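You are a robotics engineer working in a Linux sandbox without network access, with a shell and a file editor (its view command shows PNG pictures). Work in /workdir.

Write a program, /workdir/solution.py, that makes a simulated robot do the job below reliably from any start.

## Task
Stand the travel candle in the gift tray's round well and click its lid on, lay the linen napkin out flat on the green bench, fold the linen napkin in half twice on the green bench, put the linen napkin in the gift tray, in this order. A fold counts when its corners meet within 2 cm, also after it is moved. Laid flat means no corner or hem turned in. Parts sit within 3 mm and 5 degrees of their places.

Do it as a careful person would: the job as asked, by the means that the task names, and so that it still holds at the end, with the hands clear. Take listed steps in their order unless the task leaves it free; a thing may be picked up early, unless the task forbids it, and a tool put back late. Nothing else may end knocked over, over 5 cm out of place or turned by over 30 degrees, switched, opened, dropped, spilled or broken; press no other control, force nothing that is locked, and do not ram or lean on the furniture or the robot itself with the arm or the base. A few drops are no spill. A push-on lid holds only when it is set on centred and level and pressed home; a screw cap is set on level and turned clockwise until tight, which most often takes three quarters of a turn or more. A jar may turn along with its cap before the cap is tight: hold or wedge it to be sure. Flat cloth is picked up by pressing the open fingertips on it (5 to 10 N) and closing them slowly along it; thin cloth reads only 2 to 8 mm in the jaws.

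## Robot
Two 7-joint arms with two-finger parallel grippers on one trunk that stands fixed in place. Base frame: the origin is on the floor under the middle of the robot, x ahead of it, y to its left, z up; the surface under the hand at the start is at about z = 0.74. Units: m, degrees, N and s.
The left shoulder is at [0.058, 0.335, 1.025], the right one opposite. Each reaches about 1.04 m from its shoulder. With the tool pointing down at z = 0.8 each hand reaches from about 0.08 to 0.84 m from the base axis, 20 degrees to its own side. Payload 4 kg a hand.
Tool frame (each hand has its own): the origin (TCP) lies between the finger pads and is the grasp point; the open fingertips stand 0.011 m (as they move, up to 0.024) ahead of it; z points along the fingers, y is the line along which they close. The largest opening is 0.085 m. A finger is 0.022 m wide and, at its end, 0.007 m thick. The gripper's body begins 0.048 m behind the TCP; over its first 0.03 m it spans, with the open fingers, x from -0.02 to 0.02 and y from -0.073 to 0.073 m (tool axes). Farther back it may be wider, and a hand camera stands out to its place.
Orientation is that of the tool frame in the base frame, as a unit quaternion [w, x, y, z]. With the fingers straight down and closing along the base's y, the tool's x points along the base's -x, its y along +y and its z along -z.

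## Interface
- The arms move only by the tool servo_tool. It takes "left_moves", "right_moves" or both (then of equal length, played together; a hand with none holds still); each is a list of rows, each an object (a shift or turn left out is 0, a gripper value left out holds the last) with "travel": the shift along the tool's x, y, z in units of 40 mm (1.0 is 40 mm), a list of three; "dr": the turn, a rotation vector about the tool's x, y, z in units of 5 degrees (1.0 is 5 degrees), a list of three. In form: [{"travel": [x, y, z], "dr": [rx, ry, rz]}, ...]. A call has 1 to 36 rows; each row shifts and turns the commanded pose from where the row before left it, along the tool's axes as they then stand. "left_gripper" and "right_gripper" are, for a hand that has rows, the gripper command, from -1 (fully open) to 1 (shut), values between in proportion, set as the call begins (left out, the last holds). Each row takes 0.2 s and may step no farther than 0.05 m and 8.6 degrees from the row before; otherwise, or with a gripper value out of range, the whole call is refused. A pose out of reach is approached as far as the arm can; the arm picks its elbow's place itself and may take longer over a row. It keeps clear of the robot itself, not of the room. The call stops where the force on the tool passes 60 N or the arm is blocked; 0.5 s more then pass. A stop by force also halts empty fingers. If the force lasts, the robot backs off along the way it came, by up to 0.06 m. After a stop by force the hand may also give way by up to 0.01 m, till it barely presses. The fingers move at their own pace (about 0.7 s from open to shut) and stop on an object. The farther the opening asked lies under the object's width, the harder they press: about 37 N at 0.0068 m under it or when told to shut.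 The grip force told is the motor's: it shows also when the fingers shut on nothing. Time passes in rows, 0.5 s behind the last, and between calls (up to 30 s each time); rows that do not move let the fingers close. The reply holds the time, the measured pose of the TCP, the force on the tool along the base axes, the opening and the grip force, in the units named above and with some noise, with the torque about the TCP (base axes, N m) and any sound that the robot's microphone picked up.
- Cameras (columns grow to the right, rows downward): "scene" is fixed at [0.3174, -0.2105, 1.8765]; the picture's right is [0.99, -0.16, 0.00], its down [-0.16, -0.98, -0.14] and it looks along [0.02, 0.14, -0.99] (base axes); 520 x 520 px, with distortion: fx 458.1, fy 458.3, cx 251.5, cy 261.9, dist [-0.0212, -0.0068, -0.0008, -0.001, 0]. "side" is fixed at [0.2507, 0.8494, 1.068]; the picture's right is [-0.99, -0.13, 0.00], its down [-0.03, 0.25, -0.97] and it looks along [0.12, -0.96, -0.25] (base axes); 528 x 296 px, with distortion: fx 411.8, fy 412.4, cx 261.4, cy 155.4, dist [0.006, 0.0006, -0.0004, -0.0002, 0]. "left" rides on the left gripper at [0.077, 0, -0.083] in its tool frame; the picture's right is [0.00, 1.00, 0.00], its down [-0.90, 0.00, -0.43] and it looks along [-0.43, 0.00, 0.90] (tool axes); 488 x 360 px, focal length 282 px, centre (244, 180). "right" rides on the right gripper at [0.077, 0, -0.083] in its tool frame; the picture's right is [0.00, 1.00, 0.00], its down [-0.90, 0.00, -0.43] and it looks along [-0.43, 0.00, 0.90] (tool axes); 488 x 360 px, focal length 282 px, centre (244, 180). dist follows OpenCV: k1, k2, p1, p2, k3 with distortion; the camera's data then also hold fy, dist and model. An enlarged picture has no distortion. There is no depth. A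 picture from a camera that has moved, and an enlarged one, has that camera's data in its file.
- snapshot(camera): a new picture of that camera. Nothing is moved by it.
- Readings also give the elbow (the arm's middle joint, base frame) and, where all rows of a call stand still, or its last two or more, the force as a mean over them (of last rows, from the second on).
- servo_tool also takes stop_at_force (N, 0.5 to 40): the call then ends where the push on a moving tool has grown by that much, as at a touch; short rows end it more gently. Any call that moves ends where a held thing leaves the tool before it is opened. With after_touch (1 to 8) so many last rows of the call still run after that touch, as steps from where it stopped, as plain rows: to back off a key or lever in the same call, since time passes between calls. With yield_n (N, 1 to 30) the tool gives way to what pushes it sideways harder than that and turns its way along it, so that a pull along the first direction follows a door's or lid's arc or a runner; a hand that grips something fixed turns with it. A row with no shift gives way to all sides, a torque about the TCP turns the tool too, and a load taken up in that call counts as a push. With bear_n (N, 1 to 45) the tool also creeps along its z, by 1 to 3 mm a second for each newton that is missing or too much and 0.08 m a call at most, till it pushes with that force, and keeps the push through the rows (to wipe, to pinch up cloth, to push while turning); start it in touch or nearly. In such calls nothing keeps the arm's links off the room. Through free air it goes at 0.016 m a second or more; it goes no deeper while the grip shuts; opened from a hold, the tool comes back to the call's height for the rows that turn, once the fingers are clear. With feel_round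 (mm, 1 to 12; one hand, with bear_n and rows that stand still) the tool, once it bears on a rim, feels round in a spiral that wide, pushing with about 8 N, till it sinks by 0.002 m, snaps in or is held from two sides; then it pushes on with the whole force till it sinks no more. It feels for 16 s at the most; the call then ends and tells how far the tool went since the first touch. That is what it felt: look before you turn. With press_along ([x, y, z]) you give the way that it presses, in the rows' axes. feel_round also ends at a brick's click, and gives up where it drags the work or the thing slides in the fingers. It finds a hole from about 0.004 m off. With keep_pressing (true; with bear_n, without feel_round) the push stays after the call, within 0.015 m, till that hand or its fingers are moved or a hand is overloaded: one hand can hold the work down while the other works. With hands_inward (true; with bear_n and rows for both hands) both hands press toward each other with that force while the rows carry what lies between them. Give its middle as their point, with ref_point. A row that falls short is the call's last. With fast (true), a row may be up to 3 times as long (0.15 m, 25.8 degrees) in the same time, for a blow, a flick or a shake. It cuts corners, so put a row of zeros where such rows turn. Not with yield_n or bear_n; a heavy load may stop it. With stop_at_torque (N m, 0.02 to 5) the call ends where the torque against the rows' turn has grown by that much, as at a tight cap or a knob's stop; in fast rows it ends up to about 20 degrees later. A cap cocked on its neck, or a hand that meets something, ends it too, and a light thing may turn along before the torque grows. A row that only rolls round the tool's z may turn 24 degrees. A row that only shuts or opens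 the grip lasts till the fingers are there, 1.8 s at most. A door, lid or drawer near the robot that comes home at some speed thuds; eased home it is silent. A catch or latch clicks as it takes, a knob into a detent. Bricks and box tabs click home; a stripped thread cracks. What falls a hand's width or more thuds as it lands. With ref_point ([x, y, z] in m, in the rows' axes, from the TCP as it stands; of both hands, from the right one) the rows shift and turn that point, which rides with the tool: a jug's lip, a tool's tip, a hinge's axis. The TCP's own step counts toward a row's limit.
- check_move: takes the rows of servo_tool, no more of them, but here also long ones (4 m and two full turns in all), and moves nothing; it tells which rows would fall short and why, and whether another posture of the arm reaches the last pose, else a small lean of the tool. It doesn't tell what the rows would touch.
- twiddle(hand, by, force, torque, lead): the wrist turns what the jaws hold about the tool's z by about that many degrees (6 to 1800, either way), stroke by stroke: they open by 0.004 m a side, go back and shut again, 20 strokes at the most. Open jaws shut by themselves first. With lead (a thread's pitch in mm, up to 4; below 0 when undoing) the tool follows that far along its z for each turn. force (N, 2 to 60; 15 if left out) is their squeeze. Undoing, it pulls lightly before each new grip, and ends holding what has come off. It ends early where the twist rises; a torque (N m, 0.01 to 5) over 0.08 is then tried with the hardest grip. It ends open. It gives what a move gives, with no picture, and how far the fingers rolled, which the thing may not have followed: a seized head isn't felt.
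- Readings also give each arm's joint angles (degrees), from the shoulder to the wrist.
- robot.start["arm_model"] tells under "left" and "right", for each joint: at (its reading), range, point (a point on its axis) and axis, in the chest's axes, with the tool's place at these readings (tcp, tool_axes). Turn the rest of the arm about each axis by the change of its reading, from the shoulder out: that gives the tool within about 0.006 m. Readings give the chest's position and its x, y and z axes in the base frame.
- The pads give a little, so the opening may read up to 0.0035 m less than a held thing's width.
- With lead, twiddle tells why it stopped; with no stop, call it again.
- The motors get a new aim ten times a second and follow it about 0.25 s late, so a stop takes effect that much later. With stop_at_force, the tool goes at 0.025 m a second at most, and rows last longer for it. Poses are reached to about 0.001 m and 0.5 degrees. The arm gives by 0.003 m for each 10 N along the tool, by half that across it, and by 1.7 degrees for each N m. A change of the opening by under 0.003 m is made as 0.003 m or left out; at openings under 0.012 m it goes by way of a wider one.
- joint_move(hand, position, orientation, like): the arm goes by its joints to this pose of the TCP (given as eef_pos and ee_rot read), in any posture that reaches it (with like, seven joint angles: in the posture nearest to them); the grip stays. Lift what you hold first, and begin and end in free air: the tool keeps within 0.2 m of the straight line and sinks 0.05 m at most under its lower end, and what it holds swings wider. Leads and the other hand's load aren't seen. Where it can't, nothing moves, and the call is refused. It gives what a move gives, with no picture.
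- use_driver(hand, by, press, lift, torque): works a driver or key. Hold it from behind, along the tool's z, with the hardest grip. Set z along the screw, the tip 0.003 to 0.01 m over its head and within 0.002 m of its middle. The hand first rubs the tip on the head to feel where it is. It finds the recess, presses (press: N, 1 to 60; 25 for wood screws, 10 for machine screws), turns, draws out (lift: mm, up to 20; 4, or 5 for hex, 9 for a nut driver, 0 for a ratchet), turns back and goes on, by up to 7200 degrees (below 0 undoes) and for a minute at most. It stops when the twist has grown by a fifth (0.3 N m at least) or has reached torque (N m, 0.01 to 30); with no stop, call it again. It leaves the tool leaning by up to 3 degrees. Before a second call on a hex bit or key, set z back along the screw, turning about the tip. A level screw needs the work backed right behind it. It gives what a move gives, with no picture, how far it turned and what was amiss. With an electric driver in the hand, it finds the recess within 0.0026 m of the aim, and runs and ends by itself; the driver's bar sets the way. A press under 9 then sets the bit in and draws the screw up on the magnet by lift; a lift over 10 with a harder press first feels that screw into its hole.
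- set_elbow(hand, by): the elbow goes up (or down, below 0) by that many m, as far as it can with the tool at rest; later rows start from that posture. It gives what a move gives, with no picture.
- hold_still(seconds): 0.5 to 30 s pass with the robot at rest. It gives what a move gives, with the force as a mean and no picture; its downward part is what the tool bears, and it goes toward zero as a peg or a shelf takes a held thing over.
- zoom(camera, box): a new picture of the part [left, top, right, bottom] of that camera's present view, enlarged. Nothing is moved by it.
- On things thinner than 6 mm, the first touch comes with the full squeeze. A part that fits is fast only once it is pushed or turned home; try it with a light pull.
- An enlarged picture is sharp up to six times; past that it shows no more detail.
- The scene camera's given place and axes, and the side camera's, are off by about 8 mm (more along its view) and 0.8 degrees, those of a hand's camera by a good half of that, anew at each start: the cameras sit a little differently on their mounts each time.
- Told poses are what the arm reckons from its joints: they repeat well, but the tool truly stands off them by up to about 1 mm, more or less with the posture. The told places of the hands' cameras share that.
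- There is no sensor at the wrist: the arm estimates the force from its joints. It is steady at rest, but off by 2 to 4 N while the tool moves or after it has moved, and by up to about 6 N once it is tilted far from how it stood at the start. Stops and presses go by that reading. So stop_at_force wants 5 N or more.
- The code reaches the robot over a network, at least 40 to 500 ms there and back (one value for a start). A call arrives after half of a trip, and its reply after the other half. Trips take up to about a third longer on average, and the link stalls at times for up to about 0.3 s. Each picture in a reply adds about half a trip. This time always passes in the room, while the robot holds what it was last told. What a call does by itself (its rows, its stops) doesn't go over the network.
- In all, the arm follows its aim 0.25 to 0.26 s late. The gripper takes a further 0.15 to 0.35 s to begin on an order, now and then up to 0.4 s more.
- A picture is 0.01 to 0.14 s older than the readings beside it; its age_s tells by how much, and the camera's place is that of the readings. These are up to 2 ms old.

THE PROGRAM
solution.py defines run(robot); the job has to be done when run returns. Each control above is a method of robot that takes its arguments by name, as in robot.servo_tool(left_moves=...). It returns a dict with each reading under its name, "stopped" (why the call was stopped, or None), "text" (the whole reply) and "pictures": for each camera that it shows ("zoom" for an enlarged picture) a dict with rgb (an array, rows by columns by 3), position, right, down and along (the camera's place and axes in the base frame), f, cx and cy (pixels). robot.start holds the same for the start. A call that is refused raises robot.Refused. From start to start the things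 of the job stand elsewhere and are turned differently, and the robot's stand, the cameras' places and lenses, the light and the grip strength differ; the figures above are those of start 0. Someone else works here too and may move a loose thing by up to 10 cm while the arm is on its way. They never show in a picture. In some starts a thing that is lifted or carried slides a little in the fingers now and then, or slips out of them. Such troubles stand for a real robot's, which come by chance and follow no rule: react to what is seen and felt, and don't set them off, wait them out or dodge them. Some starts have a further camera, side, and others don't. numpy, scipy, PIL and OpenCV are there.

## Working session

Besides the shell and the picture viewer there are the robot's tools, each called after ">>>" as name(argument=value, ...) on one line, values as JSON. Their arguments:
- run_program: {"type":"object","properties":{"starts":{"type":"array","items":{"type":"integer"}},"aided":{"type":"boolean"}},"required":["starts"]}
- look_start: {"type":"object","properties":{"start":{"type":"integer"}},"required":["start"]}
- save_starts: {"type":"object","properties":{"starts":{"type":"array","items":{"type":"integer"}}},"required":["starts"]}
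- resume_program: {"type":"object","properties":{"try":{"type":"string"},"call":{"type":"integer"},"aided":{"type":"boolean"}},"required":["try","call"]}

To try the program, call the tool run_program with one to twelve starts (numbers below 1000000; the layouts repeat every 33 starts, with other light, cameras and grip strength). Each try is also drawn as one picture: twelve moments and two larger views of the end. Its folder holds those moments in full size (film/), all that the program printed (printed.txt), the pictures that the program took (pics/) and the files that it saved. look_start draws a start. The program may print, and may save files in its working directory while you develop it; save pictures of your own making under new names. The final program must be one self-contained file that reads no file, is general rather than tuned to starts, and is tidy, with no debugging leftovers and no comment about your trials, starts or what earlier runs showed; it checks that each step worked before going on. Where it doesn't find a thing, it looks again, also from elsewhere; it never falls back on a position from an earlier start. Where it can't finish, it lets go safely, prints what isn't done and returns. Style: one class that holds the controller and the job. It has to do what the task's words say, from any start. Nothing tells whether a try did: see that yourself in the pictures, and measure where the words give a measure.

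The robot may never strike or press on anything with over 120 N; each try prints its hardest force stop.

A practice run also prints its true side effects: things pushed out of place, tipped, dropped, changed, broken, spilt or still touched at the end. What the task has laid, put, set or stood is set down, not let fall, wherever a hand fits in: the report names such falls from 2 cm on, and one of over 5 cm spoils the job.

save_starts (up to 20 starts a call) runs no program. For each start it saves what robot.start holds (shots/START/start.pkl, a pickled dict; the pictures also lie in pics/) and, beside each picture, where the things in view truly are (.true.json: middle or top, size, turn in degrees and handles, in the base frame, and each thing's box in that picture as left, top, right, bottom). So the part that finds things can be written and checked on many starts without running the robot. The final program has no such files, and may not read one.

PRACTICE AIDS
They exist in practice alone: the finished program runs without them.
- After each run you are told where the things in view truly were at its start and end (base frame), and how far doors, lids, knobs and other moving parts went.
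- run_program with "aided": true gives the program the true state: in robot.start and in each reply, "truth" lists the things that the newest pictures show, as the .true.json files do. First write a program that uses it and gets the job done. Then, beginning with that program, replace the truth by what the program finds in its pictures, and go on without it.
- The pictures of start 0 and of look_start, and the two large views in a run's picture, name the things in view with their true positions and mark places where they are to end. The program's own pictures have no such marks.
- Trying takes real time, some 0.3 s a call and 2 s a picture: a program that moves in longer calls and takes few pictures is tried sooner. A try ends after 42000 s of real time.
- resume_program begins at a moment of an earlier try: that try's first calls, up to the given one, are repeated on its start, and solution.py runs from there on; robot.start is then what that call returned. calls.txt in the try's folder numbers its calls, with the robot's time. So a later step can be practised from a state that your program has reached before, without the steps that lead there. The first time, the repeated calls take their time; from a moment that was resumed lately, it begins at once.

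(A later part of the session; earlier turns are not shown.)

```bash
cd /workdir; cat src/b_see.py; cat st.py; cat sn.py; cat sm.sh; cat f3.py; cat ds.py
```

```text
# ------------------------------------------------------------------------ pictures and masks

def blur(image, sigma):
    return cv2.GaussianBlur(np.asarray(image, np.float32), (0, 0), sigma)


def disc(radius):
    return cv2.getStructuringElement(cv2.MORPH_ELLIPSE, (2 * int(radius) + 1,) * 2)


def shrink(mask, radius):
    return cv2.erode(mask.astype(np.uint8), disc(radius)) > 0


def grow(mask, radius):
    return cv2.dilate(mask.astype(np.uint8), disc(radius)) > 0


def depth(mask):
    """How many cells deep each cell lies in the mask."""
    return cv2.distanceTransform(mask.astype(np.uint8), cv2.DIST_L2, 5)


def blobs(mask):
    """The mask's connected parts, the largest first."""
    _, labels, stats, _ = cv2.connectedComponentsWithStats(mask.astype(np.uint8))
    return [labels == k + 1 for k in np.argsort(-stats[1:, cv2.CC_STAT_AREA])[:12]]


def make_view(picture, hand, mat=None):
    """A hand camera's picture with its geometry, and its colours relative to the bench's green mat."""
    told = np.array([picture['right'], picture['down'], picture['along']], float)
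    view = {'hand': hand, 'told': (np.array(picture['position'], float), told), 'f': picture['f'],
            'centre': np.array([picture['cx'], picture['cy']]) - 0.5}
    soft = np.log(blur(picture['rgb'], 0.8) + 4)
    v, u = (np.indices(soft.shape[:2]) - view['centre'][::-1, None, None]) / view['f']
    view['clear'] = (v < 0.10) | (np.abs(u) < 0.25)
    if mat is None:
        green = (soft[..., 0] < soft[..., 1] - 0.1) & (soft[..., 2] < soft[..., 1] + 0.1) & (soft[..., 1] > 3.5)
        mat = np.median(soft[green & view['clear']], 0)
    log = soft - mat
    view.update(mat=mat, log=log, warm=log[..., 0] - log[..., 1], blue=log[..., 2] - log[..., 1])
    return remount(view, np.zeros(6))


def remount(view, error):
    """The view with its camera shifted and turned by error, in the camera's own axes."""
    at, told = view['told']
    return dict(view, at=at + error[:3] @ told, axes=Rotation.from_rotvec(error[3:]).as_matrix() @ told)


def project(view, points):
    """Pixel coordinates of base-frame points."""
    d = (np.asarray(points, float) - view['at']) @ view['axes'].T
    return d[..., :2] / np.maximum(d[..., 2:], 1e-6) * view['f'] + view['centre']


def rays(view, pixels):
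    """Base-frame directions through pixels."""
    d = (np.asarray(pixels, float) - view['centre']) / view['f']
    return np.concatenate([d, np.ones_like(d[..., :1])], -1) @ view['axes']


def on_plane(view, pixels, z):
    d = rays(view, pixels)
    return view['at'] + d * ((z - view['at'][2]) / d[..., 2:])


def sample(view, image, points):
    """The image's values at base-frame points, zero outside it."""
    uv = np.clip(project(view, points), -9, 9999).astype(np.float32)
    count = uv[..., 0].size
    rows = np.resize(uv.reshape(-1, 2), (-(-count // 512) * 512, 2)).reshape(-1, 512, 2)
    values = cv2.remap(np.asarray(image, np.float32), rows, None, cv2.INTER_LINEAR)
    return values.reshape(-1, *image.shape[2:])[:count].reshape(uv.shape[:-1] + image.shape[2:])


# ------------------------------------------------------------------------ camera calibration

def mat_texture(view, points):
    """The mat's mottling seen from above, and where the view shows it."""
    bare = view['clear'] & (np.abs(view['warm']) < 0.22) & (np.abs(view['blue']) < 0.2) & (view['log'][..., 1] > -0.6)
    bare &= rays(view, np.indices(bare.shape)[::-1].transpose(1, 2, 0))[..., 2] < -0.55
    seen = shrink(grow(sample(view, bare, points) > 0.5, 3), 8)
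    grey = sample(view, view['log'].mean(2), points) * seen
    band = blur(grey, 1.0) / (blur(seen, 1.0) + 1e-3) - blur(grey, 5) / (blur(seen, 5) + 1e-3)
    return (np.clip(band, -0.06, 0.06) * seen).astype(np.float32), seen


def mat_matches(views, points, reach, half=20):
    """Pixel pairs that show the same patch of the mat in two views."""
    maps = [mat_texture(v, points) for v in views]
    cell, wide, found = points[1, 0, 0] - points[0, 0, 0], half + reach, []
    for a, b in itertools.combinations(range(len(views)), 2):
        both = cv2.blur((maps[a][1] & maps[b][1]).astype(np.float32), (2 * half + 1,) * 2)
        here, there = [], []
        for i, j in itertools.product(*(range(wide, n - wide, half) for n in both.shape)):
            if both[i, j] < 0.85:
                continue
            area = maps[b][0][i - wide:i + wide + 1, j - wide:j + wide + 1]
            patch = maps[a][0][i - half:i + half + 1, j - half:j + half + 1]
            score = cv2.matchTemplate(area, patch, cv2.TM_CCOEFF_NORMED)
            p, q = np.unravel_index(score.argmax(), score.shape)
            if score[p, q] > 0.5 and 0 < min(p, q) and max(p, q) < 2 * reach:
                low, high = score[[p - 1, p], [q, q - 1]], score[[p + 1, p], [q, q + 1]]
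                shift = np.array([p, q]) - reach + (low - high) / (2 * (low + high) - 4 * score[p, q] - 1e-9)
                here.append(points[i, j])
                there.append(points[i, j] + np.append(shift * cell, 0))
        if here:
            found.append((a, b, project(views[a], here), project(views[b], there)))
    return found


def mount_errors(views):
    """How each hand's camera sits off its told place, from overlapping views of the mat."""
    spots = np.array([v['at'][:2] for v in views])
    points = grid(spots.min(0) - 0.25, spots.max(0) + 0.25, 0.0015, BENCH)
    spread, errors = np.tile([0.004] * 3 + [0.008] * 3, 2), np.zeros(12)

    def mounted(e):
        return [remount(v, (e * spread).reshape(2, 6)[HANDS.index(v['hand'])]) for v in views]

    def misfit(e, matches):
        m = mounted(e)
        gaps = [on_plane(m[a], p, BENCH) - on_plane(m[b], q, BENCH) for a, b, p, q in matches]
        return np.concatenate([g[:, :2].ravel() / 0.0006 for g in gaps] + [e])

    for reach in (14, 4):
        matches = mat_matches(mounted(errors), points, reach)
        for scale in (8, 1):
            errors = least_squares(misfit, errors, args=(matches,), loss='cauchy', f_scale=scale).x
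    return dict(zip(HANDS, (errors * spread).reshape(2, 6)))


# ------------------------------------------------------------ finding tray, candle and lid

def bench_map(views, points):
    """Which of the points are bare mat in some view, and which lie on the bench but are covered in all."""
    bare, seen = np.zeros((2,) + points.shape[:2], bool)
    for view in views:
        green = (view['warm'] < 0.2) & (np.abs(view['blue']) < 0.22) & (view['log'][..., 1] > -1.1)
        shown, green = np.moveaxis(sample(view, np.dstack([view['clear'], green]), points), -1, 0)
        seen |= shown > 0.99
        bare |= (shown > 0.99) & (green > 0.5)
    bare = shrink(grow(bare, 2), 2)
    bench = np.zeros(bare.shape, np.uint8)
    wide = [m for m in blobs(shrink(bare, 4)) if m.sum() > 2000]
    if wide:
        cv2.fillConvexPoly(bench, cv2.convexHull(cv2.findNonZero(np.any(wide, 0).astype(np.uint8))), 1)
    bench = grow(bench, 4)
    return bare & bench, seen & ~bare & bench


def outline_score(view, kind, centres, gap):
    """How well the edge of a round thing shows, were the middle of its top at each of the centres."""
    shape = ROUND[kind]
    out = np.array([np.append(toward(a), 0) for a in np.arange(0, 360, 7.5)])
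    far = (out * (centres.reshape(-1, 3).mean(0) + shape['radius'] * out - view['at'])).sum(1) > 0
    edge = shape['radius'] * out - np.outer(far, [0, 0, shape['far_drop']])
    image = np.dstack([view['blue'] if kind == 'candle' else view['log'], np.ones(view['blue'].shape)])
    inner, outer = (sample(view, image, centres[..., None, :] + edge + s * gap * out) for s in (-1, 1))
    step = (inner - outer)[..., :-1]
    step = {'candle': step[..., 0], 'well': -step.mean(-1), 'lid': np.linalg.norm(step, axis=-1)}[kind]
    return (np.tanh(step / shape['contrast']) * (inner[..., -1] * outer[..., -1] > 0.99)).mean(-1)


def fit_round(view, kind, guess, reach, ways=((1, 0, 0), (0, 1, 0))):
    """The middle of a round thing's top, sought along two ways from the guess, and how well it shows."""
    centre = np.array(guess, float)
    for span, cell, gap in ((reach, 0.001, 0.0016), (0.0016, 0.0002, 0.0008)):
        centres = centre + grid_around((0, 0), span, cell, 0)[..., :2] @ np.asarray(ways, float)
        score = outline_score(view, kind, centres, gap)
        centre = centres[np.unravel_index(score.argmax(), score.shape)]
    return centre, float(outline_score(view, kind, centre, 0.0016))


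def has_colour(view, kind):
    """The pixels that have the pink of the wax or the gold, or glare, of the lid."""
    if kind == 'candle':
        return (view['warm'] > 0.42) & (view['blue'] > 0.16)
    light = view['log'][..., 1]
    return (view['warm'] > 0.22) & (view['blue'] < np.interp(light, [0.5, 0.8], [-0.2, -0.1])) | (light > 0.8)


def spot_round(view, kind, guess, reach):
    """The middle of the top of the candle, lid or well near the guess, or None."""
    top, score = fit_round(view, kind, guess, reach)
    top[:2] -= ROUND[kind]['bias'] * unit((top - view['at'])[:2])
    if kind == 'well':
        return top if score > 0.3 else None
    patch = grid_around((0, 0), 0.03, 0.001, 0)
    radius, colour = np.linalg.norm(patch, axis=-1), sample(view, has_colour(view, kind), top + patch)
    alone = kind == 'lid' or colour[radius > 0.027].mean() < 0.12
    return top if score > 0.3 and colour[radius < 0.017].mean() > 0.85 and alone else None


def find_round(view, kind):
    """The middle of the top of the candle or the lid where it stands on the bench, or None."""
    points = grid_around(view['at'], 0.5, CELL, BENCH + ROUND[kind]['height'])
    deep = depth(bench_map([view], points)[1] & (sample(view, has_colour(view, kind), points) > 0.5)) * CELL
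    peaks = (deep > 0.014) & (deep < 0.034) & (deep >= cv2.dilate(deep, disc(15)))
    tops = [spot_round(view, kind, points[blob].mean(0), 0.008) for blob in blobs(grow(peaks, 2))]
    return max((t for t in tops if t is not None), key=lambda t: outline_score(view, kind, t, 0.0016), default=None)


def find_tray(view):
    """The middle of the wood that shows on the bench and, if that is the whole tray, its long axis."""
    points = grid_around(view['at'], 0.6, CELL, TRAY_TOP)
    covered = bench_map([view], points)[1]
    wood = sample(view, (view['warm'] > 0.25) & (view['blue'] < -0.06), points) > 0.5
    for blob in blobs(shrink(covered, 5)):
        if (blob & wood).sum() > max(0.6 * blob.sum(), 0.004 / CELL ** 2):
            box = cv2.minAreaRect((points[grow(blob, 5)][:, :2] * 1000).astype(np.float32))
            corners = cv2.boxPoints(box).astype(float) / 1000
            short, long = sorted(np.diff(corners[:3], axis=0), key=length)
            whole = np.abs([length(long), length(short)] - TRAY_SIZE).max() < 0.025
            return corners.mean(0), unit(long) if whole else None
    return None, None


from cv import *
# st.py cols width runs... : all napkin looks of the runs
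def groups(run,C):
    out=[]
    for word in ('SEE','TAIL'):
        for n in mark(run,word):
            ks=[k for k in range(n,max(n-6,0),-1) if C[k][0]=='snapshot' and C[k][1]['camera'] in HANDS][:2 if word=='SEE' else 1]
            out.append(ks[::-1])
    return sorted(out)
if __name__=='__main__':
    items=[]
    for a in sys.argv[3:]:
        run,_,sl=a.partition(':'); C=load(run); G=groups(run,C)
        if sl: G=eval('G['+sl.replace('-',':',1).replace('m','-')+']')
        items+=[draw(run,C,g) for g in G]
    sheet(items,int(sys.argv[1]),int(sys.argv[2]))
import sys
from cv import *
# sn.py cols w run:fromtag:totag[:crop] : the working snapshots (not the SEE ones) between two marks
from st import groups
items=[]
for a in sys.argv[3:]:
    run,t0,t1=a.split(':')[:3]; C=load(run); see={k for g in groups(run,C) for k in g}
    lo=mark(run,t0)[0]; hi=([n for n in mark(run,t1) if n>lo]+[len(C)-1])[0]
    for k in range(lo,hi+1):
        if C[k][0]=='snapshot' and k not in see and C[k][1]['camera'] in HANDS:
            h=C[k][1]['camera']; r=C[k][2]; b=C[k-1][2]
            if b.get(h+'_eef_pos',[0,0,2])[2]>1.02: continue
            im=pic(C,k)['rgb']; im=np.clip(im*(230/np.percentile(im,99.5)),0,255).astype(np.uint8)
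            if a.count(':')>2: im=im[70:300,100:388]
            items.append((f"{run.split('start')[1]}#{k} w{b.get(h+'_width',0)*1e3:.1f} z{b.get(h+'_eef_pos',[0,0,0])[2]*1e3-740:.0f}",im))
sheet(items,int(sys.argv[1]),int(sys.argv[2]))
#!/bin/bash
# sm.sh runs... : stage summary
for r in "$@"; do echo "== $r"; sed -n '/VARIANT/,$p' /workdir/runs/$r/log.txt | awk '/^#/{n=$1} /^    (VARIANT|TRY|EMPTY|STATE|half|CHOICE|LOST|FLAT|FOLD|DONE|MISS|TRAY|FIX|DRAW|PROBE|MOVED|W |Runtime)/{sub(/^ +/,""); printf "%s%s ", ($1=="STATE"||$1=="TRAY")?"\n " n " ":"", substr($0,1,130)}' | sed -e 's/\(0\.[0-9][0-9][0-9][0-9]\)[0-9]*/\1/g; s/STATE //g; s/array//g; s/CHOICE [^ ]* [^ ]*/C/g; s/ 0\./ ./g; s/  */ /g; s/ tray [^;]*//; s/np.True_/T/; s/np.False_/F/; s/, /,/g; s/ \[\]//; s/FOLDS 0//'; echo; done
import sys
from cv import *
from st import groups
# f3.py run... : corner places at each stage, and close top views
items=[]
for run in sys.argv[3:]:
    C=load(run); G=groups(run,C)
    for tag in ('FLAT','FOLD1','FOLD2','MOVED','MISS'):
        for n in mark(run,tag+' '):
            g=[g for g in G if g[-1]<=n][-1]; T=thing(C[g[-1]][2],'linen napkin') or thing(C[g[0]][2],'linen napkin')
            c=np.array(T['own_corners']); 
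            print(run,n,tag,[tuple(int(round(x)) for x in (p-[*T['centre'][:2],.74])*1e3) for p in c],T['top_z'])
            if tag!='FLAT':
                t,im=draw(run,C,g,span=.19 if tag=='FOLD1' else .11,cell=.0005); items.append((tag+' '+t,im))
sheet(items,int(sys.argv[1]),int(sys.argv[2]))
# ds.py runs... : data set of napkin looks -> ds/<run>.pkl
import sys,os,pickle,re
from cv import *
from st import groups
os.makedirs('ds',exist_ok=True)
for run in sys.argv[1:]:
    if os.path.exists(f'ds/{run}.pkl'): continue
    C=load(run); t=open(f'runs/{run}/log.txt').read()
    try: G=groups(run,C)
    except Exception as e: print(run,e); continue
    front=float(re.search(r'front ([0-9.]+)',t).group(1))
    ls=[l for l in t.split('\n') if ' well ' in l and ' at ' in l]
    well=np.array(eval(ls[-1].split('well')[1])) if ls else None
    out=[]
    for g in G:
        if len(g)<2: continue
        T=thing(C[g[-1]][2],'linen napkin') or thing(C[g[0]][2],'linen napkin')
        if not T: continue
        views=views_of(run,C,g); mid=np.array(T['centre'][:2])
        f=napkin_of(run,C,g,views,mid)
        if not f: continue
        pts=grid_around(mid,0.3,0.0015,0.742)
        red=np.any([sample(v, v['clear'] & (v['warm'] > 0.55), pts) > 0.5 for v in views], 0)
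        im,px=topview(views,mid,0.3,0.0015)
        # the last hold before this look
        prev=out[-1]['k'] if out else 0; hold=None; way=None; pinch=None
        hs=[k for k in range(prev,g[0]) if C[k][0]=='servo_tool' and any(0.0005<C[k][2][h+'_width']<0.02 and h+'_moves' in C[k][1] for h in HANDS)]
        if hs and out:
            high=[k for k in hs if max(C[k][2][h+'_eef_pos'][2] for h in HANDS if h+'_moves' in C[k][1])>1.0]
            hands=[h for h in HANDS if h+'_moves' in C[hs[-1]][1]]
            end=np.array([C[hs[-1]][2][h+'_eef_pos'] for h in hands])
            if high:
                way=float(np.sign(end[:,0].mean()-np.mean([C[high[-1]][2][h+'_eef_pos'][0] for h in hands])))
            hold=end
            pinch=[(h,np.array(C[hs[0]][2][h+'_eef_pos']),C[hs[0]][2][h+'_width']) for h in HANDS if h+'_moves' in C[hs[0]][1]]
        out.append(dict(run=run,k=g[-1],napkin=f,T=T,mid=mid,redpts=pts[red][:,:2].astype(np.float32),im=cv2.imencode('.jpg',im)[1],way=way,hold=hold,pinch=pinch,front=front,well=well,time=C[g[0]-1][2].get('time_s')))
    pickle.dump(out,open(f'ds/{run}.pkl','wb')); print(run,len(out))
```

```bash
cd /workdir; ./sm.sh 013_start0 013_start5 013_start6 013_start1 013_start2 013_start8; python st.py 6 260 013_start0:0-18
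```

```text
== 013_start0
VARIANT A 1 .033 .055 0
 #116 [142,213] h65 a0.019 .2 top78 [114,115,8]  C (0,F) W .0112 .0028 half .0746 
 #136 [196,240] h83 a0.029 .28 top55 [146,64] C (0,F) W .006 .002 half .1412 
 #156 [236,303] h69 a0.053 .48 top39 [141,109] C (-1,T) W .0032 .0024 half .0878 
 #179 [309,330] h64 a0.089 .81 top29 C (-1,F) W .002 .002 half .1419 
 #202 [332,334] h30 a0.101 .9 top17 C (-1,F) W .0028 .0 EMPTY 
 #217 [319,331] h36 a0.098 .87 top19 C (1,T) W .0088 .0028 half .1559 
 #240 [277,337] h21 a0.088 .79 top25 DRAW -1 
 #251 [306,338] h18 a0.098 .89 top24 DRAW 1 
 #263 [319,338] h30 a0.099 .89 top16 C (-1,T) W .0036 .0032 half .1592 
 #286 [292,337] h20 a0.095 .85 top16 DRAW 1 
 #298 [301,338] h18 a0.096 .86 top17 DRAW -1 
 #310 [302,338] h24 a0.098 .89 top16 C (-1,F) W .0024 .002 half .1586 
 #333 [297,340] h24 a0.096 .88 top16 DRAW 1 
 #345 [301,337] h20 a0.096 .88 top17 DRAW -1 
 #357 [301,338] h26 a0.098 .89 top16 C (-1,F) W .002 .002 half .1577 
 #380 [296,338] h25 a0.095 .86 top16 DRAW 1 
 #392 [300,339] h19 a0.096 .86 top17 
== 013_start5
VARIANT C 0 .03 .045 0
 #99 [171,211] h46 a0.025 .23 top65 [103,138,60]  C (0,F) W .0028 .0041 half .1406 
 #123 [262,263] h157 a0.040 .36 top44 [66] C (0,F) W .0036 .0024 half .1294 
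 #143 [277,295] h75 a0.062 .57 top41 C (-1,F) W .0028 .0024 half .1497 
 #165 [333,336] h44 a0.095 .84 top20 C (1,T) W .0052 .0032 half .1334 
 #188 [335,338] h29 a0.108 .97 top21 DRAW -1 
 #200 [338,340] h30 a0.110 .98 top17 DRAW 1 
 #212 [339,340] h28 a0.111 .99 top16 C (-1,F) W .0024 .0024 half .1337 
 #234 [316,336] h28 a0.100 .89 top25 DRAW 1 
 #246 [339,339] h28 a0.110 .98 top13 DRAW -1 
 #258 [339,341] h28 a0.111 .98 top13 C (1,T) W .002 .0024 half .1406 
 #281 [334,340] h19 a0.109 .97 top14 DRAW -1 
 #293 [339,340] h18 a0.112 .98 top13 DRAW 1 
 #305 [340,341] h18 a0.112 1.0 top12 C (1,F) W .0015 .0015 half .158 
 #328 [339,340] h39 a0.106 .94 top28 C (1,F) W .002 .0024 half .1559 
 #351 [339,341] h31 a0.107 .95 top16 C (1,F) W .002 .0024 half .1542 
 #374 [329,343] h59 a0.099 .88 top32 C (1,F) W .0024 .0032 half .1569 
 #400 [331,344] h73 a0.096 .86 top21 
== 013_start6
VARIANT A 1 .03 .045 1
 #95 [151,204] h68 a0.020 .19 top83 [107,128,25]  C (0,F) W .0016 .0043 half .0988 
 #115 [229,310] h83 a0.051 .46 top43 [55] C (-1,F) W .0019 .0072 half .1069 
 #138 [289,300] h92 a0.061 .56 top46 C (1,F) W .0024 .0019 half .137 
 #161 [323,324] h54 a0.090 .81 top25 C (-1,F) EMPTY 
 #170 [324,324] h54 a0.090 .81 top25 C (-1,T) W .0024 .0024 half .0921 
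 #193 [295,308] h63 a0.075 .68 top34 C (1,T) W .0019 .0029 half .1356 
 #216 [285,331] h23 a0.086 .78 top33 C (-1,T) W .0019 .0019 half .1572 
 #239 [329,341] h27 a0.104 .93 top17 DRAW 1 
 #251 [338,339] h24 a0.107 .94 top16 DRAW -1 
 #263 [339,341] h21 a0.110 .99 top17 C (-1,F) W .0016 .0043 half .1555 
 #286 [337,338] h20 a0.107 .94 top20 DRAW 1 
 #298 [339,341] h22 a0.110 .96 top16 DRAW -1 
 #310 [338,341] h21 a0.110 .97 top16 C (-1,F) W .0019 .0024 half .1522 
 #333 [335,338] h22 a0.106 .94 top23 DRAW 1 
 #345 [339,340] h22 a0.111 .98 top15 DRAW -1 
 #357 [338,341] h19 a0.111 .97 top15 C (-1,F) W .0019 .0024 half .1522 
 #380 [333,339] h21 a0.108 .96 top13 
== 013_start1
VARIANT B 0 .033 .055 1
 #111 [169,218] h60 a0.026 .24 top60 [114,109,20]  C (0,F) W .0041 .0027 half .1557 
 #131 [268,299] h59 a0.064 .56 top41 C (-1,T) W .0027 .0027 half .0941 
 #153 [265,307] h43 a0.072 .66 top37 C (-1,F) W .0048 .0024 half .141 
 #175 [324,338] h60 a0.100 .89 top22 C (1,F) W .002 .0048 half .1333 
 #198 [313,339] h37 a0.096 .86 top18 C (-1,T) W .0024 .002 half .155 
 #221 [334,340] h18 a0.107 .96 top17 DRAW 1 
 #233 [336,338] h16 a0.110 .97 top11 DRAW -1 
 #245 [340,340] h16 a0.112 .98 top19 C (-1,F) W .0032 .0024 half .1607 
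 #268 [332,339] h19 a0.106 .95 top18 DRAW 1 
 #280 [337,338] h11 a0.111 1.0 top10 FLAT W .0024 .0024 
 #297 [169,340] h21 a0.055 .51 top16 [14,11]  C (-1,F) W .0024 .0027 half .1653 
 #320 [268,367] h129 a0.063 .55 top21 [50] C (-1,F) W .002 .0124 half .1571 
 #343 [333,341] h27 a0.103 .92 top26 C (1,T) W .0027 .0032 half .1346 
 #366 [324,336] h28 a0.103 .92 top18 DRAW -1 
 #378 [338,339] h25 a0.109 .97 top11 DRAW 1 
 #390 [337,341] h21 a0.110 .98 top8 
== 013_start2
VARIANT C 1 .03 .055 1
 #100 [156,249] h57 a0.027 .26 top63 [120,43]  C (0,F) W .0025 .0107 half .1578 
 #120 [250,337] h50 a0.075 .67 top23 C (-1,T) W .0025 .0025 half .1592 
 #142 [335,338] h12 a0.109 .96 top12 DRAW 1 
 #154 [339,340] h13 a0.111 1.0 top6 FLAT W .002 .002 
 #171 [166,345] h17 a0.054 .5 top17 [18,12]  C (1,F) W .0032 .0027 half .1607 
 #194 [168,342] h23 a0.054 .49 top21 [12,8] C (1,F) W .004 .0125 half .1572 
 #217 [198,346] h45 a0.058 .52 top27 [85,32] C (-1,T) W .0067 .002 half .1565 
 #239 [264,348] h126 a0.060 .55 top33 [21] C (-1,F) W .0045 .002 half .1546 
 #262 [248,342] h94 a0.056 .5 top33 [35] C (-1,F) W .004 .002 half .1505 
 #285 [262,344] h119 a0.056 .51 top36 [13] C (-1,F) W .0035 .0025 half .152 
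 #308 [265,345] h127 a0.057 .52 top29 [53] C (-1,F) W .0032 .0025 half .1515 
 #331 [270,346] h134 a0.059 .54 top30 [33] C (-1,F) W .0047 .0035 half .1568 
 #354 [280,350] h145 a0.060 .55 top29 [48] 
== 013_start8
VARIANT C 0 .033 .055 1
 #102 [149,207] h62 a0.020 .19 top80 [123,132,31]  C (0,F) W .0056 .0032 half .0951 
 #126 [209,262] h81 a0.036 .33 top43 [101] C (0,F) W .0015 .0024 half .1651 
 #146 [302,339] h44 a0.094 .83 top31 C (-1,T) W .002 .002 half .1604 
 #169 [335,341] h18 a0.108 .96 top16 DRAW 1 
 #181 [339,339] h10 a0.112 1.0 top9 FLAT W .002 .002 
 #198 [170,343] h11 a0.055 .51 top17 [6,6] FOLDS 1 TRY ['left','right'] .005 .004 4 15 W .0024 .002 TRY ['left','right'] .002 .001 4 8 W .0024 .0024 TRY ['left','right'] .009 .008 7 20 W .0028 .0028 
 #236 [172,326] h10 a0.053 .49 top20 [5,5]  C (1,F) W .002 .002 half .1607 
 #259 [181,354] h26 a0.057 .52 top32 [71,14] C (-1,T) W .0064 .0024 half .1585 
 #281 [271,338] h142 a0.054 .49 top32 [16] C (-1,F) W .0032 .0015 half .1463 
 #304 [272,348] h145 a0.055 .51 top35 [24] C (-1,F) W .002 .0015 half .1062 
 #327 [247,294] h105 a0.046 .43 top37 [47] C (0,F) W .0013 .002 half .1116 
 #347 [313,338] h34 a0.093 .83 top30 C (-1,T) W .002 .002 half .1335 
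 #370 [325,342] h59 a0.095 .84 top23 C (1,F) W .002 .0036 half .1445 
 #393 [331,333] h33 a0.097 .87 top18 C (-1,T) W .0024 .0024 half .1451 
 #416 [317,345] h49 a0.096 .85 top30 
```

View /workdir/v/m.png

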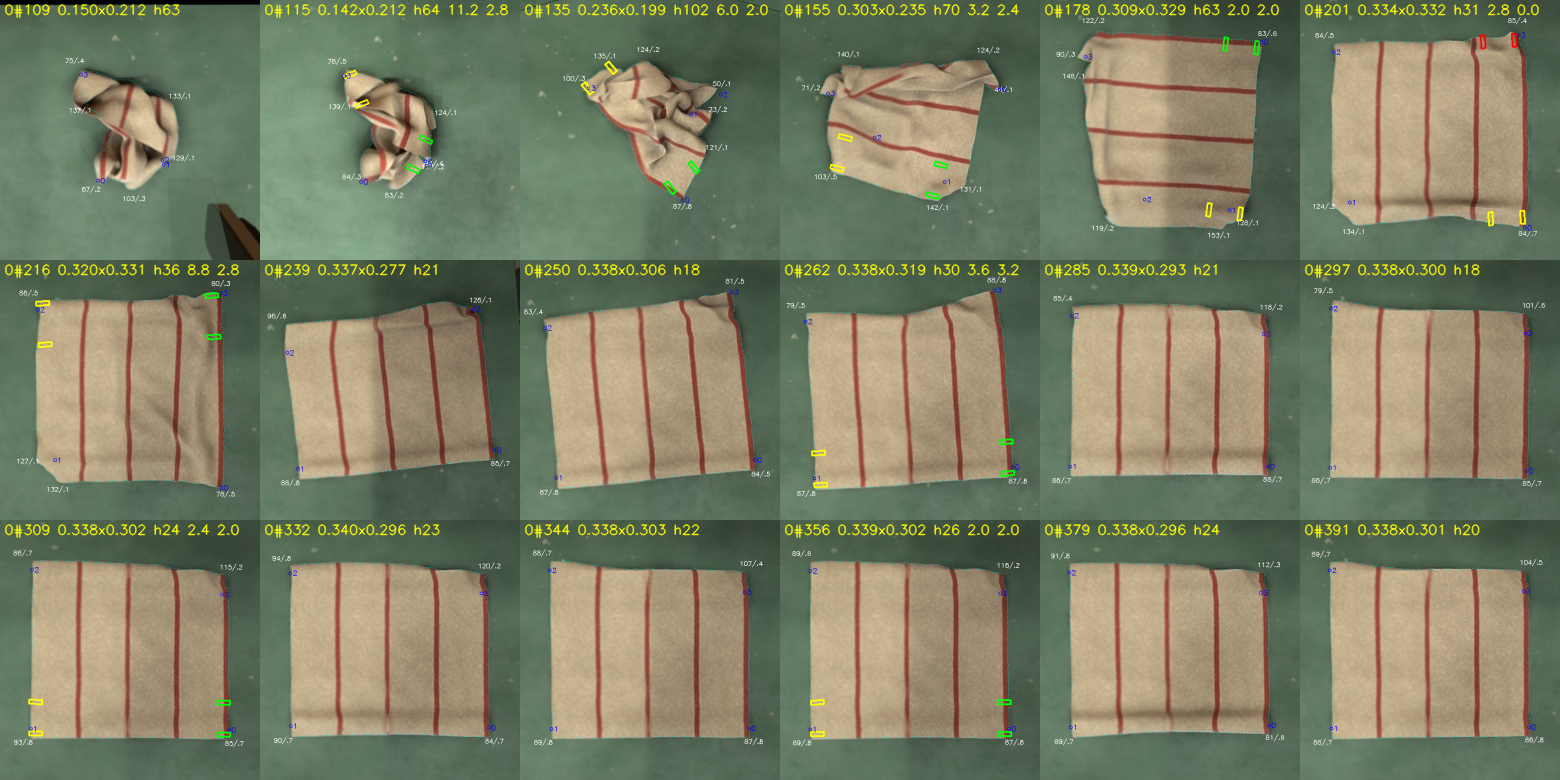

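```bash
cd /workdir; ls runs | sed 's/_start.*//' | uniq -c | tr '\n' ' '; grep -l "MOVED" runs/*/log.txt | head -30; for r in $(grep -l "MOVED" runs/*/log.txt | cut -d/ -f2); do echo $r; grep -E "^    (FOLD1|FOLD2|MOVED|VARIANT)" runs/$r/log.txt | cut -c1-150; done | head -90; python st.py 6 260 013_start5:4-17 013_start6:7-18
```

```text
      1 003       8 004      12 005      12 006      12 007      12 008      12 009       1 010      12 011      12 012      12 013 runs/012_start0/log.txt
runs/012_start1/log.txt
runs/012_start3/log.txt
runs/012_start4/log.txt
runs/012_start9/log.txt
012_start0
    VARIANT 0 0.03 0.004 10 0.045 tray [0.4482, -0.436] [-1.0, -0.0]
    FOLD1 [0.1676, 0.3377] 0.0097 (array([0.006, 0.336, 0.336, 0.334, 0.334, 0.004]), 0.51, 0.757)
    FOLD2 [0.1691, 0.1936] 0.0365 (array([0.004, 0.033, 0.029, 0.036, 0.032, 0.008]), 0.26, 0.765)
    MOVED [0.1671, 0.1773] 0.0235 (array([0.012, 0.047, 0.041, 0.044, 0.04 , 0.011]), 0.25, 0.788)
012_start1
    VARIANT 0 0.045 0.004 10 0.033 tray [0.6486, -0.3336] [-1.0, -0.0]
    FOLD1 [0.1662, 0.3397] 0.0099 (array([0.327, 0.334, 0.021, 0.008, 0.325, 0.331]), 0.51, 0.763)
    FOLD2 [0.1734, 0.1744] 0.0164 (array([0.004, 0.013, 0.014, 0.009, 0.011, 0.01 ]), 0.26, 0.762)
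    MOVED [0.1768, 0.1795] 0.0241 (array([0.013, 0.028, 0.017, 0.024, 0.011, 0.034]), 0.26, 0.766)
012_start3
    VARIANT 0 0.03 0.006 14 0.033 tray [0.5001, -0.3861] [-1.0, -0.0]
    FOLD1 [0.1719, 0.3381] 0.0073 (array([0.008, 0.335, 0.319, 0.328, 0.312, 0.026]), 0.51, 0.753)
    FOLD2 [0.1673, 0.1717] 0.0098 (array([0.003, 0.013, 0.017, 0.01 , 0.015, 0.017]), 0.24, 0.762)
    MOVED [0.1709, 0.1737] 0.0087 (array([0.017, 0.008, 0.005, 0.02 , 0.014, 0.01 ]), 0.26, 0.761)
012_start4
    VARIANT 0 0.045 0.006 7 0.045 tray [0.3988, -0.4363] [-1.0, -0.0]
    FOLD1 [0.1707, 0.3374] 0.0102 (array([0.337, 0.332, 0.006, 0.006, 0.331, 0.325]), 0.51, 0.757)
    FOLD2 [0.1695, 0.1725] 0.0119 (array([0.005, 0.018, 0.005, 0.014, 0.007, 0.016]), 0.26, 0.759)
    MOVED [0.1693, 0.204] 0.0461 (array([0.005, 0.076, 0.069, 0.073, 0.066, 0.021]), 0.26, 0.788)
012_start9
    VARIANT 0 0.03 0.004 7 0.033 tray [0.4979, -0.3849] [-1.0, -0.0]
    FOLD1 [0.1694, 0.337] 0.0093 (array([0.025, 0.335, 0.333, 0.318, 0.317, 0.002]), 0.51, 0.755)
    FOLD2 [0.1715, 0.173] 0.0166 (array([0.013, 0.009, 0.027, 0.008, 0.027, 0.024]), 0.25, 0.768)
    MOVED [0.1698, 0.1733] 0.0123 (array([0.007, 0.007, 0.037, 0.001, 0.037, 0.036]), 0.25, 0.758)
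```

View /workdir/v/m.png

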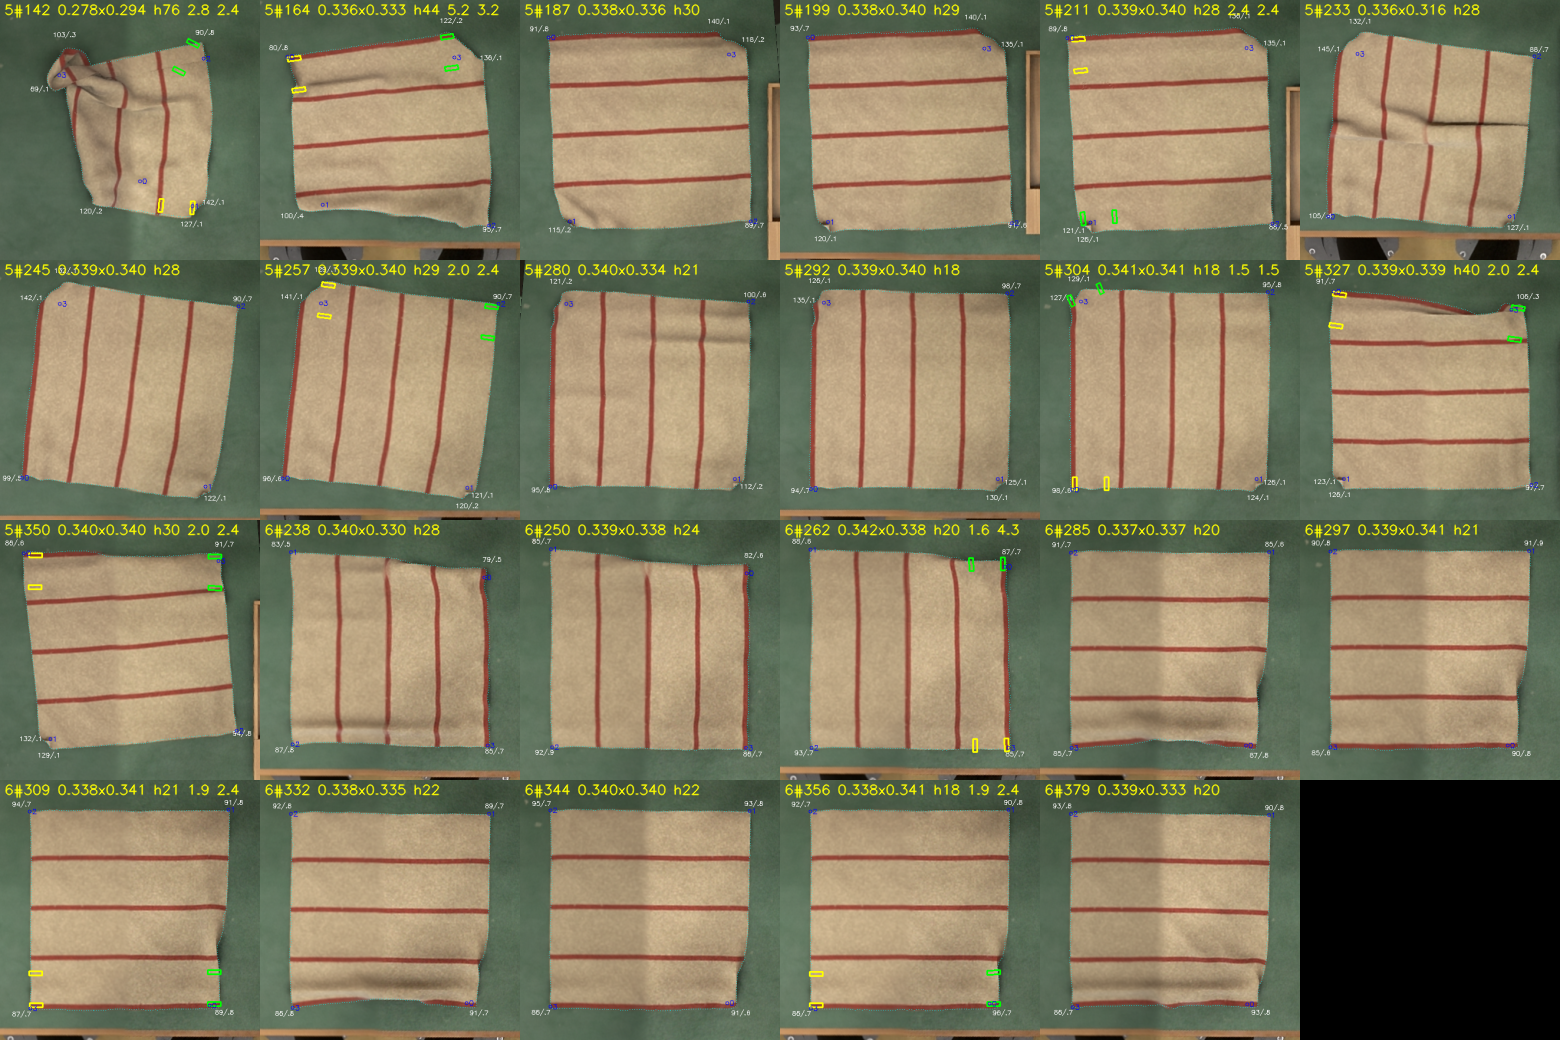

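```bash
cd /workdir; grep -n "fast" src/*.py old/* | head; ls old; which gcc cc g++ clang tcc; python -c "import mujoco" ; pip list 2>/dev/null | head -30; cat src/x_cloth3.py | head -120
```

```text
src/x_cloth1.py:100:    job.move({'right': pose((0.4, -0.33), 1.0, -200)}, 0.07, 18, fast=True)
src/x_cloth1.py:113:    job.move({'left': pose((0.4, 0.35), 1.0, 200)}, 0.07, 18, fast=True)
old/e2.py:16:        c.move({h: pose(spot[h], z, SIDE[h] * yaw) for h in HANDS}, turn=24, step=0.1, fast=True)
old/e2.py:18:    c.move({'left': c.over('left', cand0, 0.86, 100), 'right': c.over('right', well, 0.86, -100)}, turn=24, step=0.1, fast=True)
base0.py
c_cloth_012.py
core0.py
e2.py
e_job_011.py
e_job_012.py
find.py
round.py
see.py
src009
t1.py
t2.py
t3.py
t4.py
t5.py
t6.py
t7.py
t8.py
t9.py


def run(robot):
    job = GiftPacker(robot)
    job.calibrate()
    note('mount', job.mount, 'front', job.front)
    job.locate_tray()
    job.stand_candle()
    job.close_candle()
    robot.parts = False
    seed = int(robot.start['left_eef_pos'][0] * 1e4 + robot.start['right_eef_pos'][1] * 1e4)
    press, diag, narrow = seed % 2 == 0, seed // 2 % 2 == 0, 0.032
    note('VARIANT press', press, 'diag', diag)
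    x0 = job.near = max(job.front + 0.035, 0.36)
    yc = job.lane = max(job.well[1] + 0.111 + 0.22, 0.0)
    centre = np.array([x0 + 0.16, yc])

    def truth():
        robot.snapshot(camera='scene')

    def strain(ends):
        return sum(max(length(v['at'] - SHOULDER[h][:2]) - 0.6, 0) ** 2 + 0.02 * max(-SIDE[h] * v['at'][1], 0) for h, v in zip(HANDS, ends))

    def pinch_pair(outline, ends, opening, turn, square=False):
        across = toward(heading(ends[0]['at'] - ends[1]['at']) + 90)
        grips = {h: job.grip(h, outline, v['at'], across if square else v['inward'], opening, turn, w['at']) for h, v, w in zip(HANDS, ends, ends[::-1])}
        return job.pinch(grips, opening), grips

    middle, misses = np.array([job.front + 0.3, yc + 0.3]), 0
    for attempt in range(9):
        outline = job.see_napkin(middle)
        box = frame(outline)
        middle = box.mean(0)
        sides = np.linalg.norm(box - np.roll(box, 1, 0), axis=1)
        if hollow(outline) < 0.016 and sides.min() > 0.305:
            break
        if attempt == 8 or job.now['time_s'] > 480:
            return
        score, a, b = ranked_pairs(outline)[0]
        note('STATE', score, sides[:2], hollow(outline))
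        ends = min((a, b), (b, a), key=strain)
        final = score > 2.6
        opening = (narrow if final else 0.04) + 0.012 * min(misses, 2)
        far = [length(v['at'] - SHOULDER[h][:2]) for h, v in zip(HANDS, ends)]
        if max(far) > 0.84 or misses > 1 and max(far) > 0.72:
            v = ends[1]
            hand = min(HANDS, key=lambda h: length(v['at'] - SHOULDER[h][:2]))
            job.park('left' if hand == 'right' else 'right')
            spot, yaw = job.grip(hand, outline, v['at'], v['inward'], 0.05)
            note('FETCH', far)
            if job.pinch({hand: (spot, yaw)}, 0.05):
                way = unit(np.array([x0 + 0.08, yc - 0.12]) - spot)
                by = way * min(max(far[1] - 0.7, far[0] - 0.72, 0.05) + 0.06, length(np.array([x0 + 0.08, yc - 0.12]) - spot))
                job.move({hand: [job.touching(hand, spot + t * by, yaw, z) for t, z in ((0.2, 0.025), (0.8, 0.025), (1, 0.008))]}, 0.025)
                middle = middle + 0.6 * by
            job.release([hand], 0.05)
            misses = 0
            continue
        turn = wrap(90 - heading(ends[0]['at'] - ends[1]['at']))
        if not pinch_pair(outline, ends, opening, turn, final and not diag)[0]:
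            note('EMPTY pair')
            misses += 1
            job.release(HANDS, opening); continue
        way = -1 if final and ends[0] is a else 1
        note('way', way, 'turn', turn)
        job.spread(way, x0 + 0.16 + 0.135 * way, turn)
        truth()
        job.release(HANDS, opening + 0.004, press and final)
        middle, misses = centre, 0
    note('FLAT', sides)
    opening = narrow
    near, far = box[[0, 1]], box[[3, 2]]
    ahead, left = unit((far - near).sum(0)), unit(near[0] - near[1])
    got, spots = pinch_pair(outline, [{'at': near[i], 'inward': unit(ahead - SIDE[h] * left)} for i, h in enumerate(HANDS)], opening, 0, not diag)
    if not got:
        note('EMPTY fold1'); return
    truth()
    inset = (spots['left'][0] - near[0]) @ ahead
    ends = {h: spots[h][0] + (length(far[0] - near[0]) - 2 * inset - 0.35 * opening) * ahead for h in HANDS}
    job.move({h: [job.touching(h, spots[h][0] + t * (ends[h] - spots[h][0]), spots[h][1] + SIDE[h] * (75 * t if diag else 0), z)
                  for t, z in ((0.1, 0.035), (0.45, 0.12), (0.55, 0.12), (0.9, 0.035), (1, 0.006))] for h in HANDS}, 0.03)
    truth(); job.look('left')
    job.release(HANDS, 0.04)
    outline = job.see_napkin(centre + [0.05, 0])
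    box = frame(outline)
    note('FOLD1', np.linalg.norm(box - np.roll(box, 1, 0), axis=1), hollow(outline))
    L, R = box[[0, 3]].mean(0), box[[1, 2]].mean(0)
    if box[0, 1] - box[1, 1] < 0.2: return
    left = unit(L - R)
    job.park('right')
    spot, yaw = job.grip('left', outline, L, left, 0.04)
    end = R + 0.045 * left
    if not job.pinch({'left': (spot, yaw)}, 0.04):
        note('EMPTY fold2'); return
    truth()
    job.move({'left': [job.touching('left', spot + t * (end - spot), yaw, z)
                       for t, z in ((0.1, 0.035), (0.45, 0.12), (0.55, 0.12), (0.9, 0.04), (1, 0.012))]}, 0.03)
    truth(); job.look('left')
    job.release(['left'], 0.04)
    outline = job.see_napkin(centre + [0.05, -0.05])
    box = frame(outline)
    note('FOLD2', np.linalg.norm(box - np.roll(box, 1, 0), axis=1), hollow(outline))
    job.park('left')
    spot, yaw = job.grip('right', outline, box[[1, 2]].mean(0), left, 0.044)
    if not job.pinch({'right': (spot, yaw)}, 0.044):
        note('EMPTY tray'); return
    end = job.compartment + [0, -0.045]
    job.move({'right': [job.touching('right', spot + [0, 0.03], yaw, 0.1), job.touching('right', spot, yaw, 0.18), job.touching('right', end + [0, 0.13], -180, 0.18)]}, 0.035)
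    truth(); job.look('right')
    job.move({'right': [job.touching('right', end + [0, 0.13], -180, 0.14), job.touching('right', end, -180, 0.014)]}, 0.03)
    job.release(['right'], 0.046)
    job.go({'right': job.overhead('right', job.compartment)}, WIDEST); job.look('right')
    note('DONE')grep: old/src009: Is a directory
which: no gcc in (/usr/local/sbin:/usr/local/bin:/usr/sbin:/usr/bin:/sbin:/bin)
which: no cc in (/usr/local/sbin:/usr/local/bin:/usr/sbin:/usr/bin:/sbin:/bin)
which: no g++ in (/usr/local/sbin:/usr/local/bin:/usr/sbin:/usr/bin:/sbin:/bin)
which: no clang in (/usr/local/sbin:/usr/local/bin:/usr/sbin:/usr/bin:/sbin:/bin)
which: no tcc in (/usr/local/sbin:/usr/local/bin:/usr/sbin:/usr/bin:/sbin:/bin)
```

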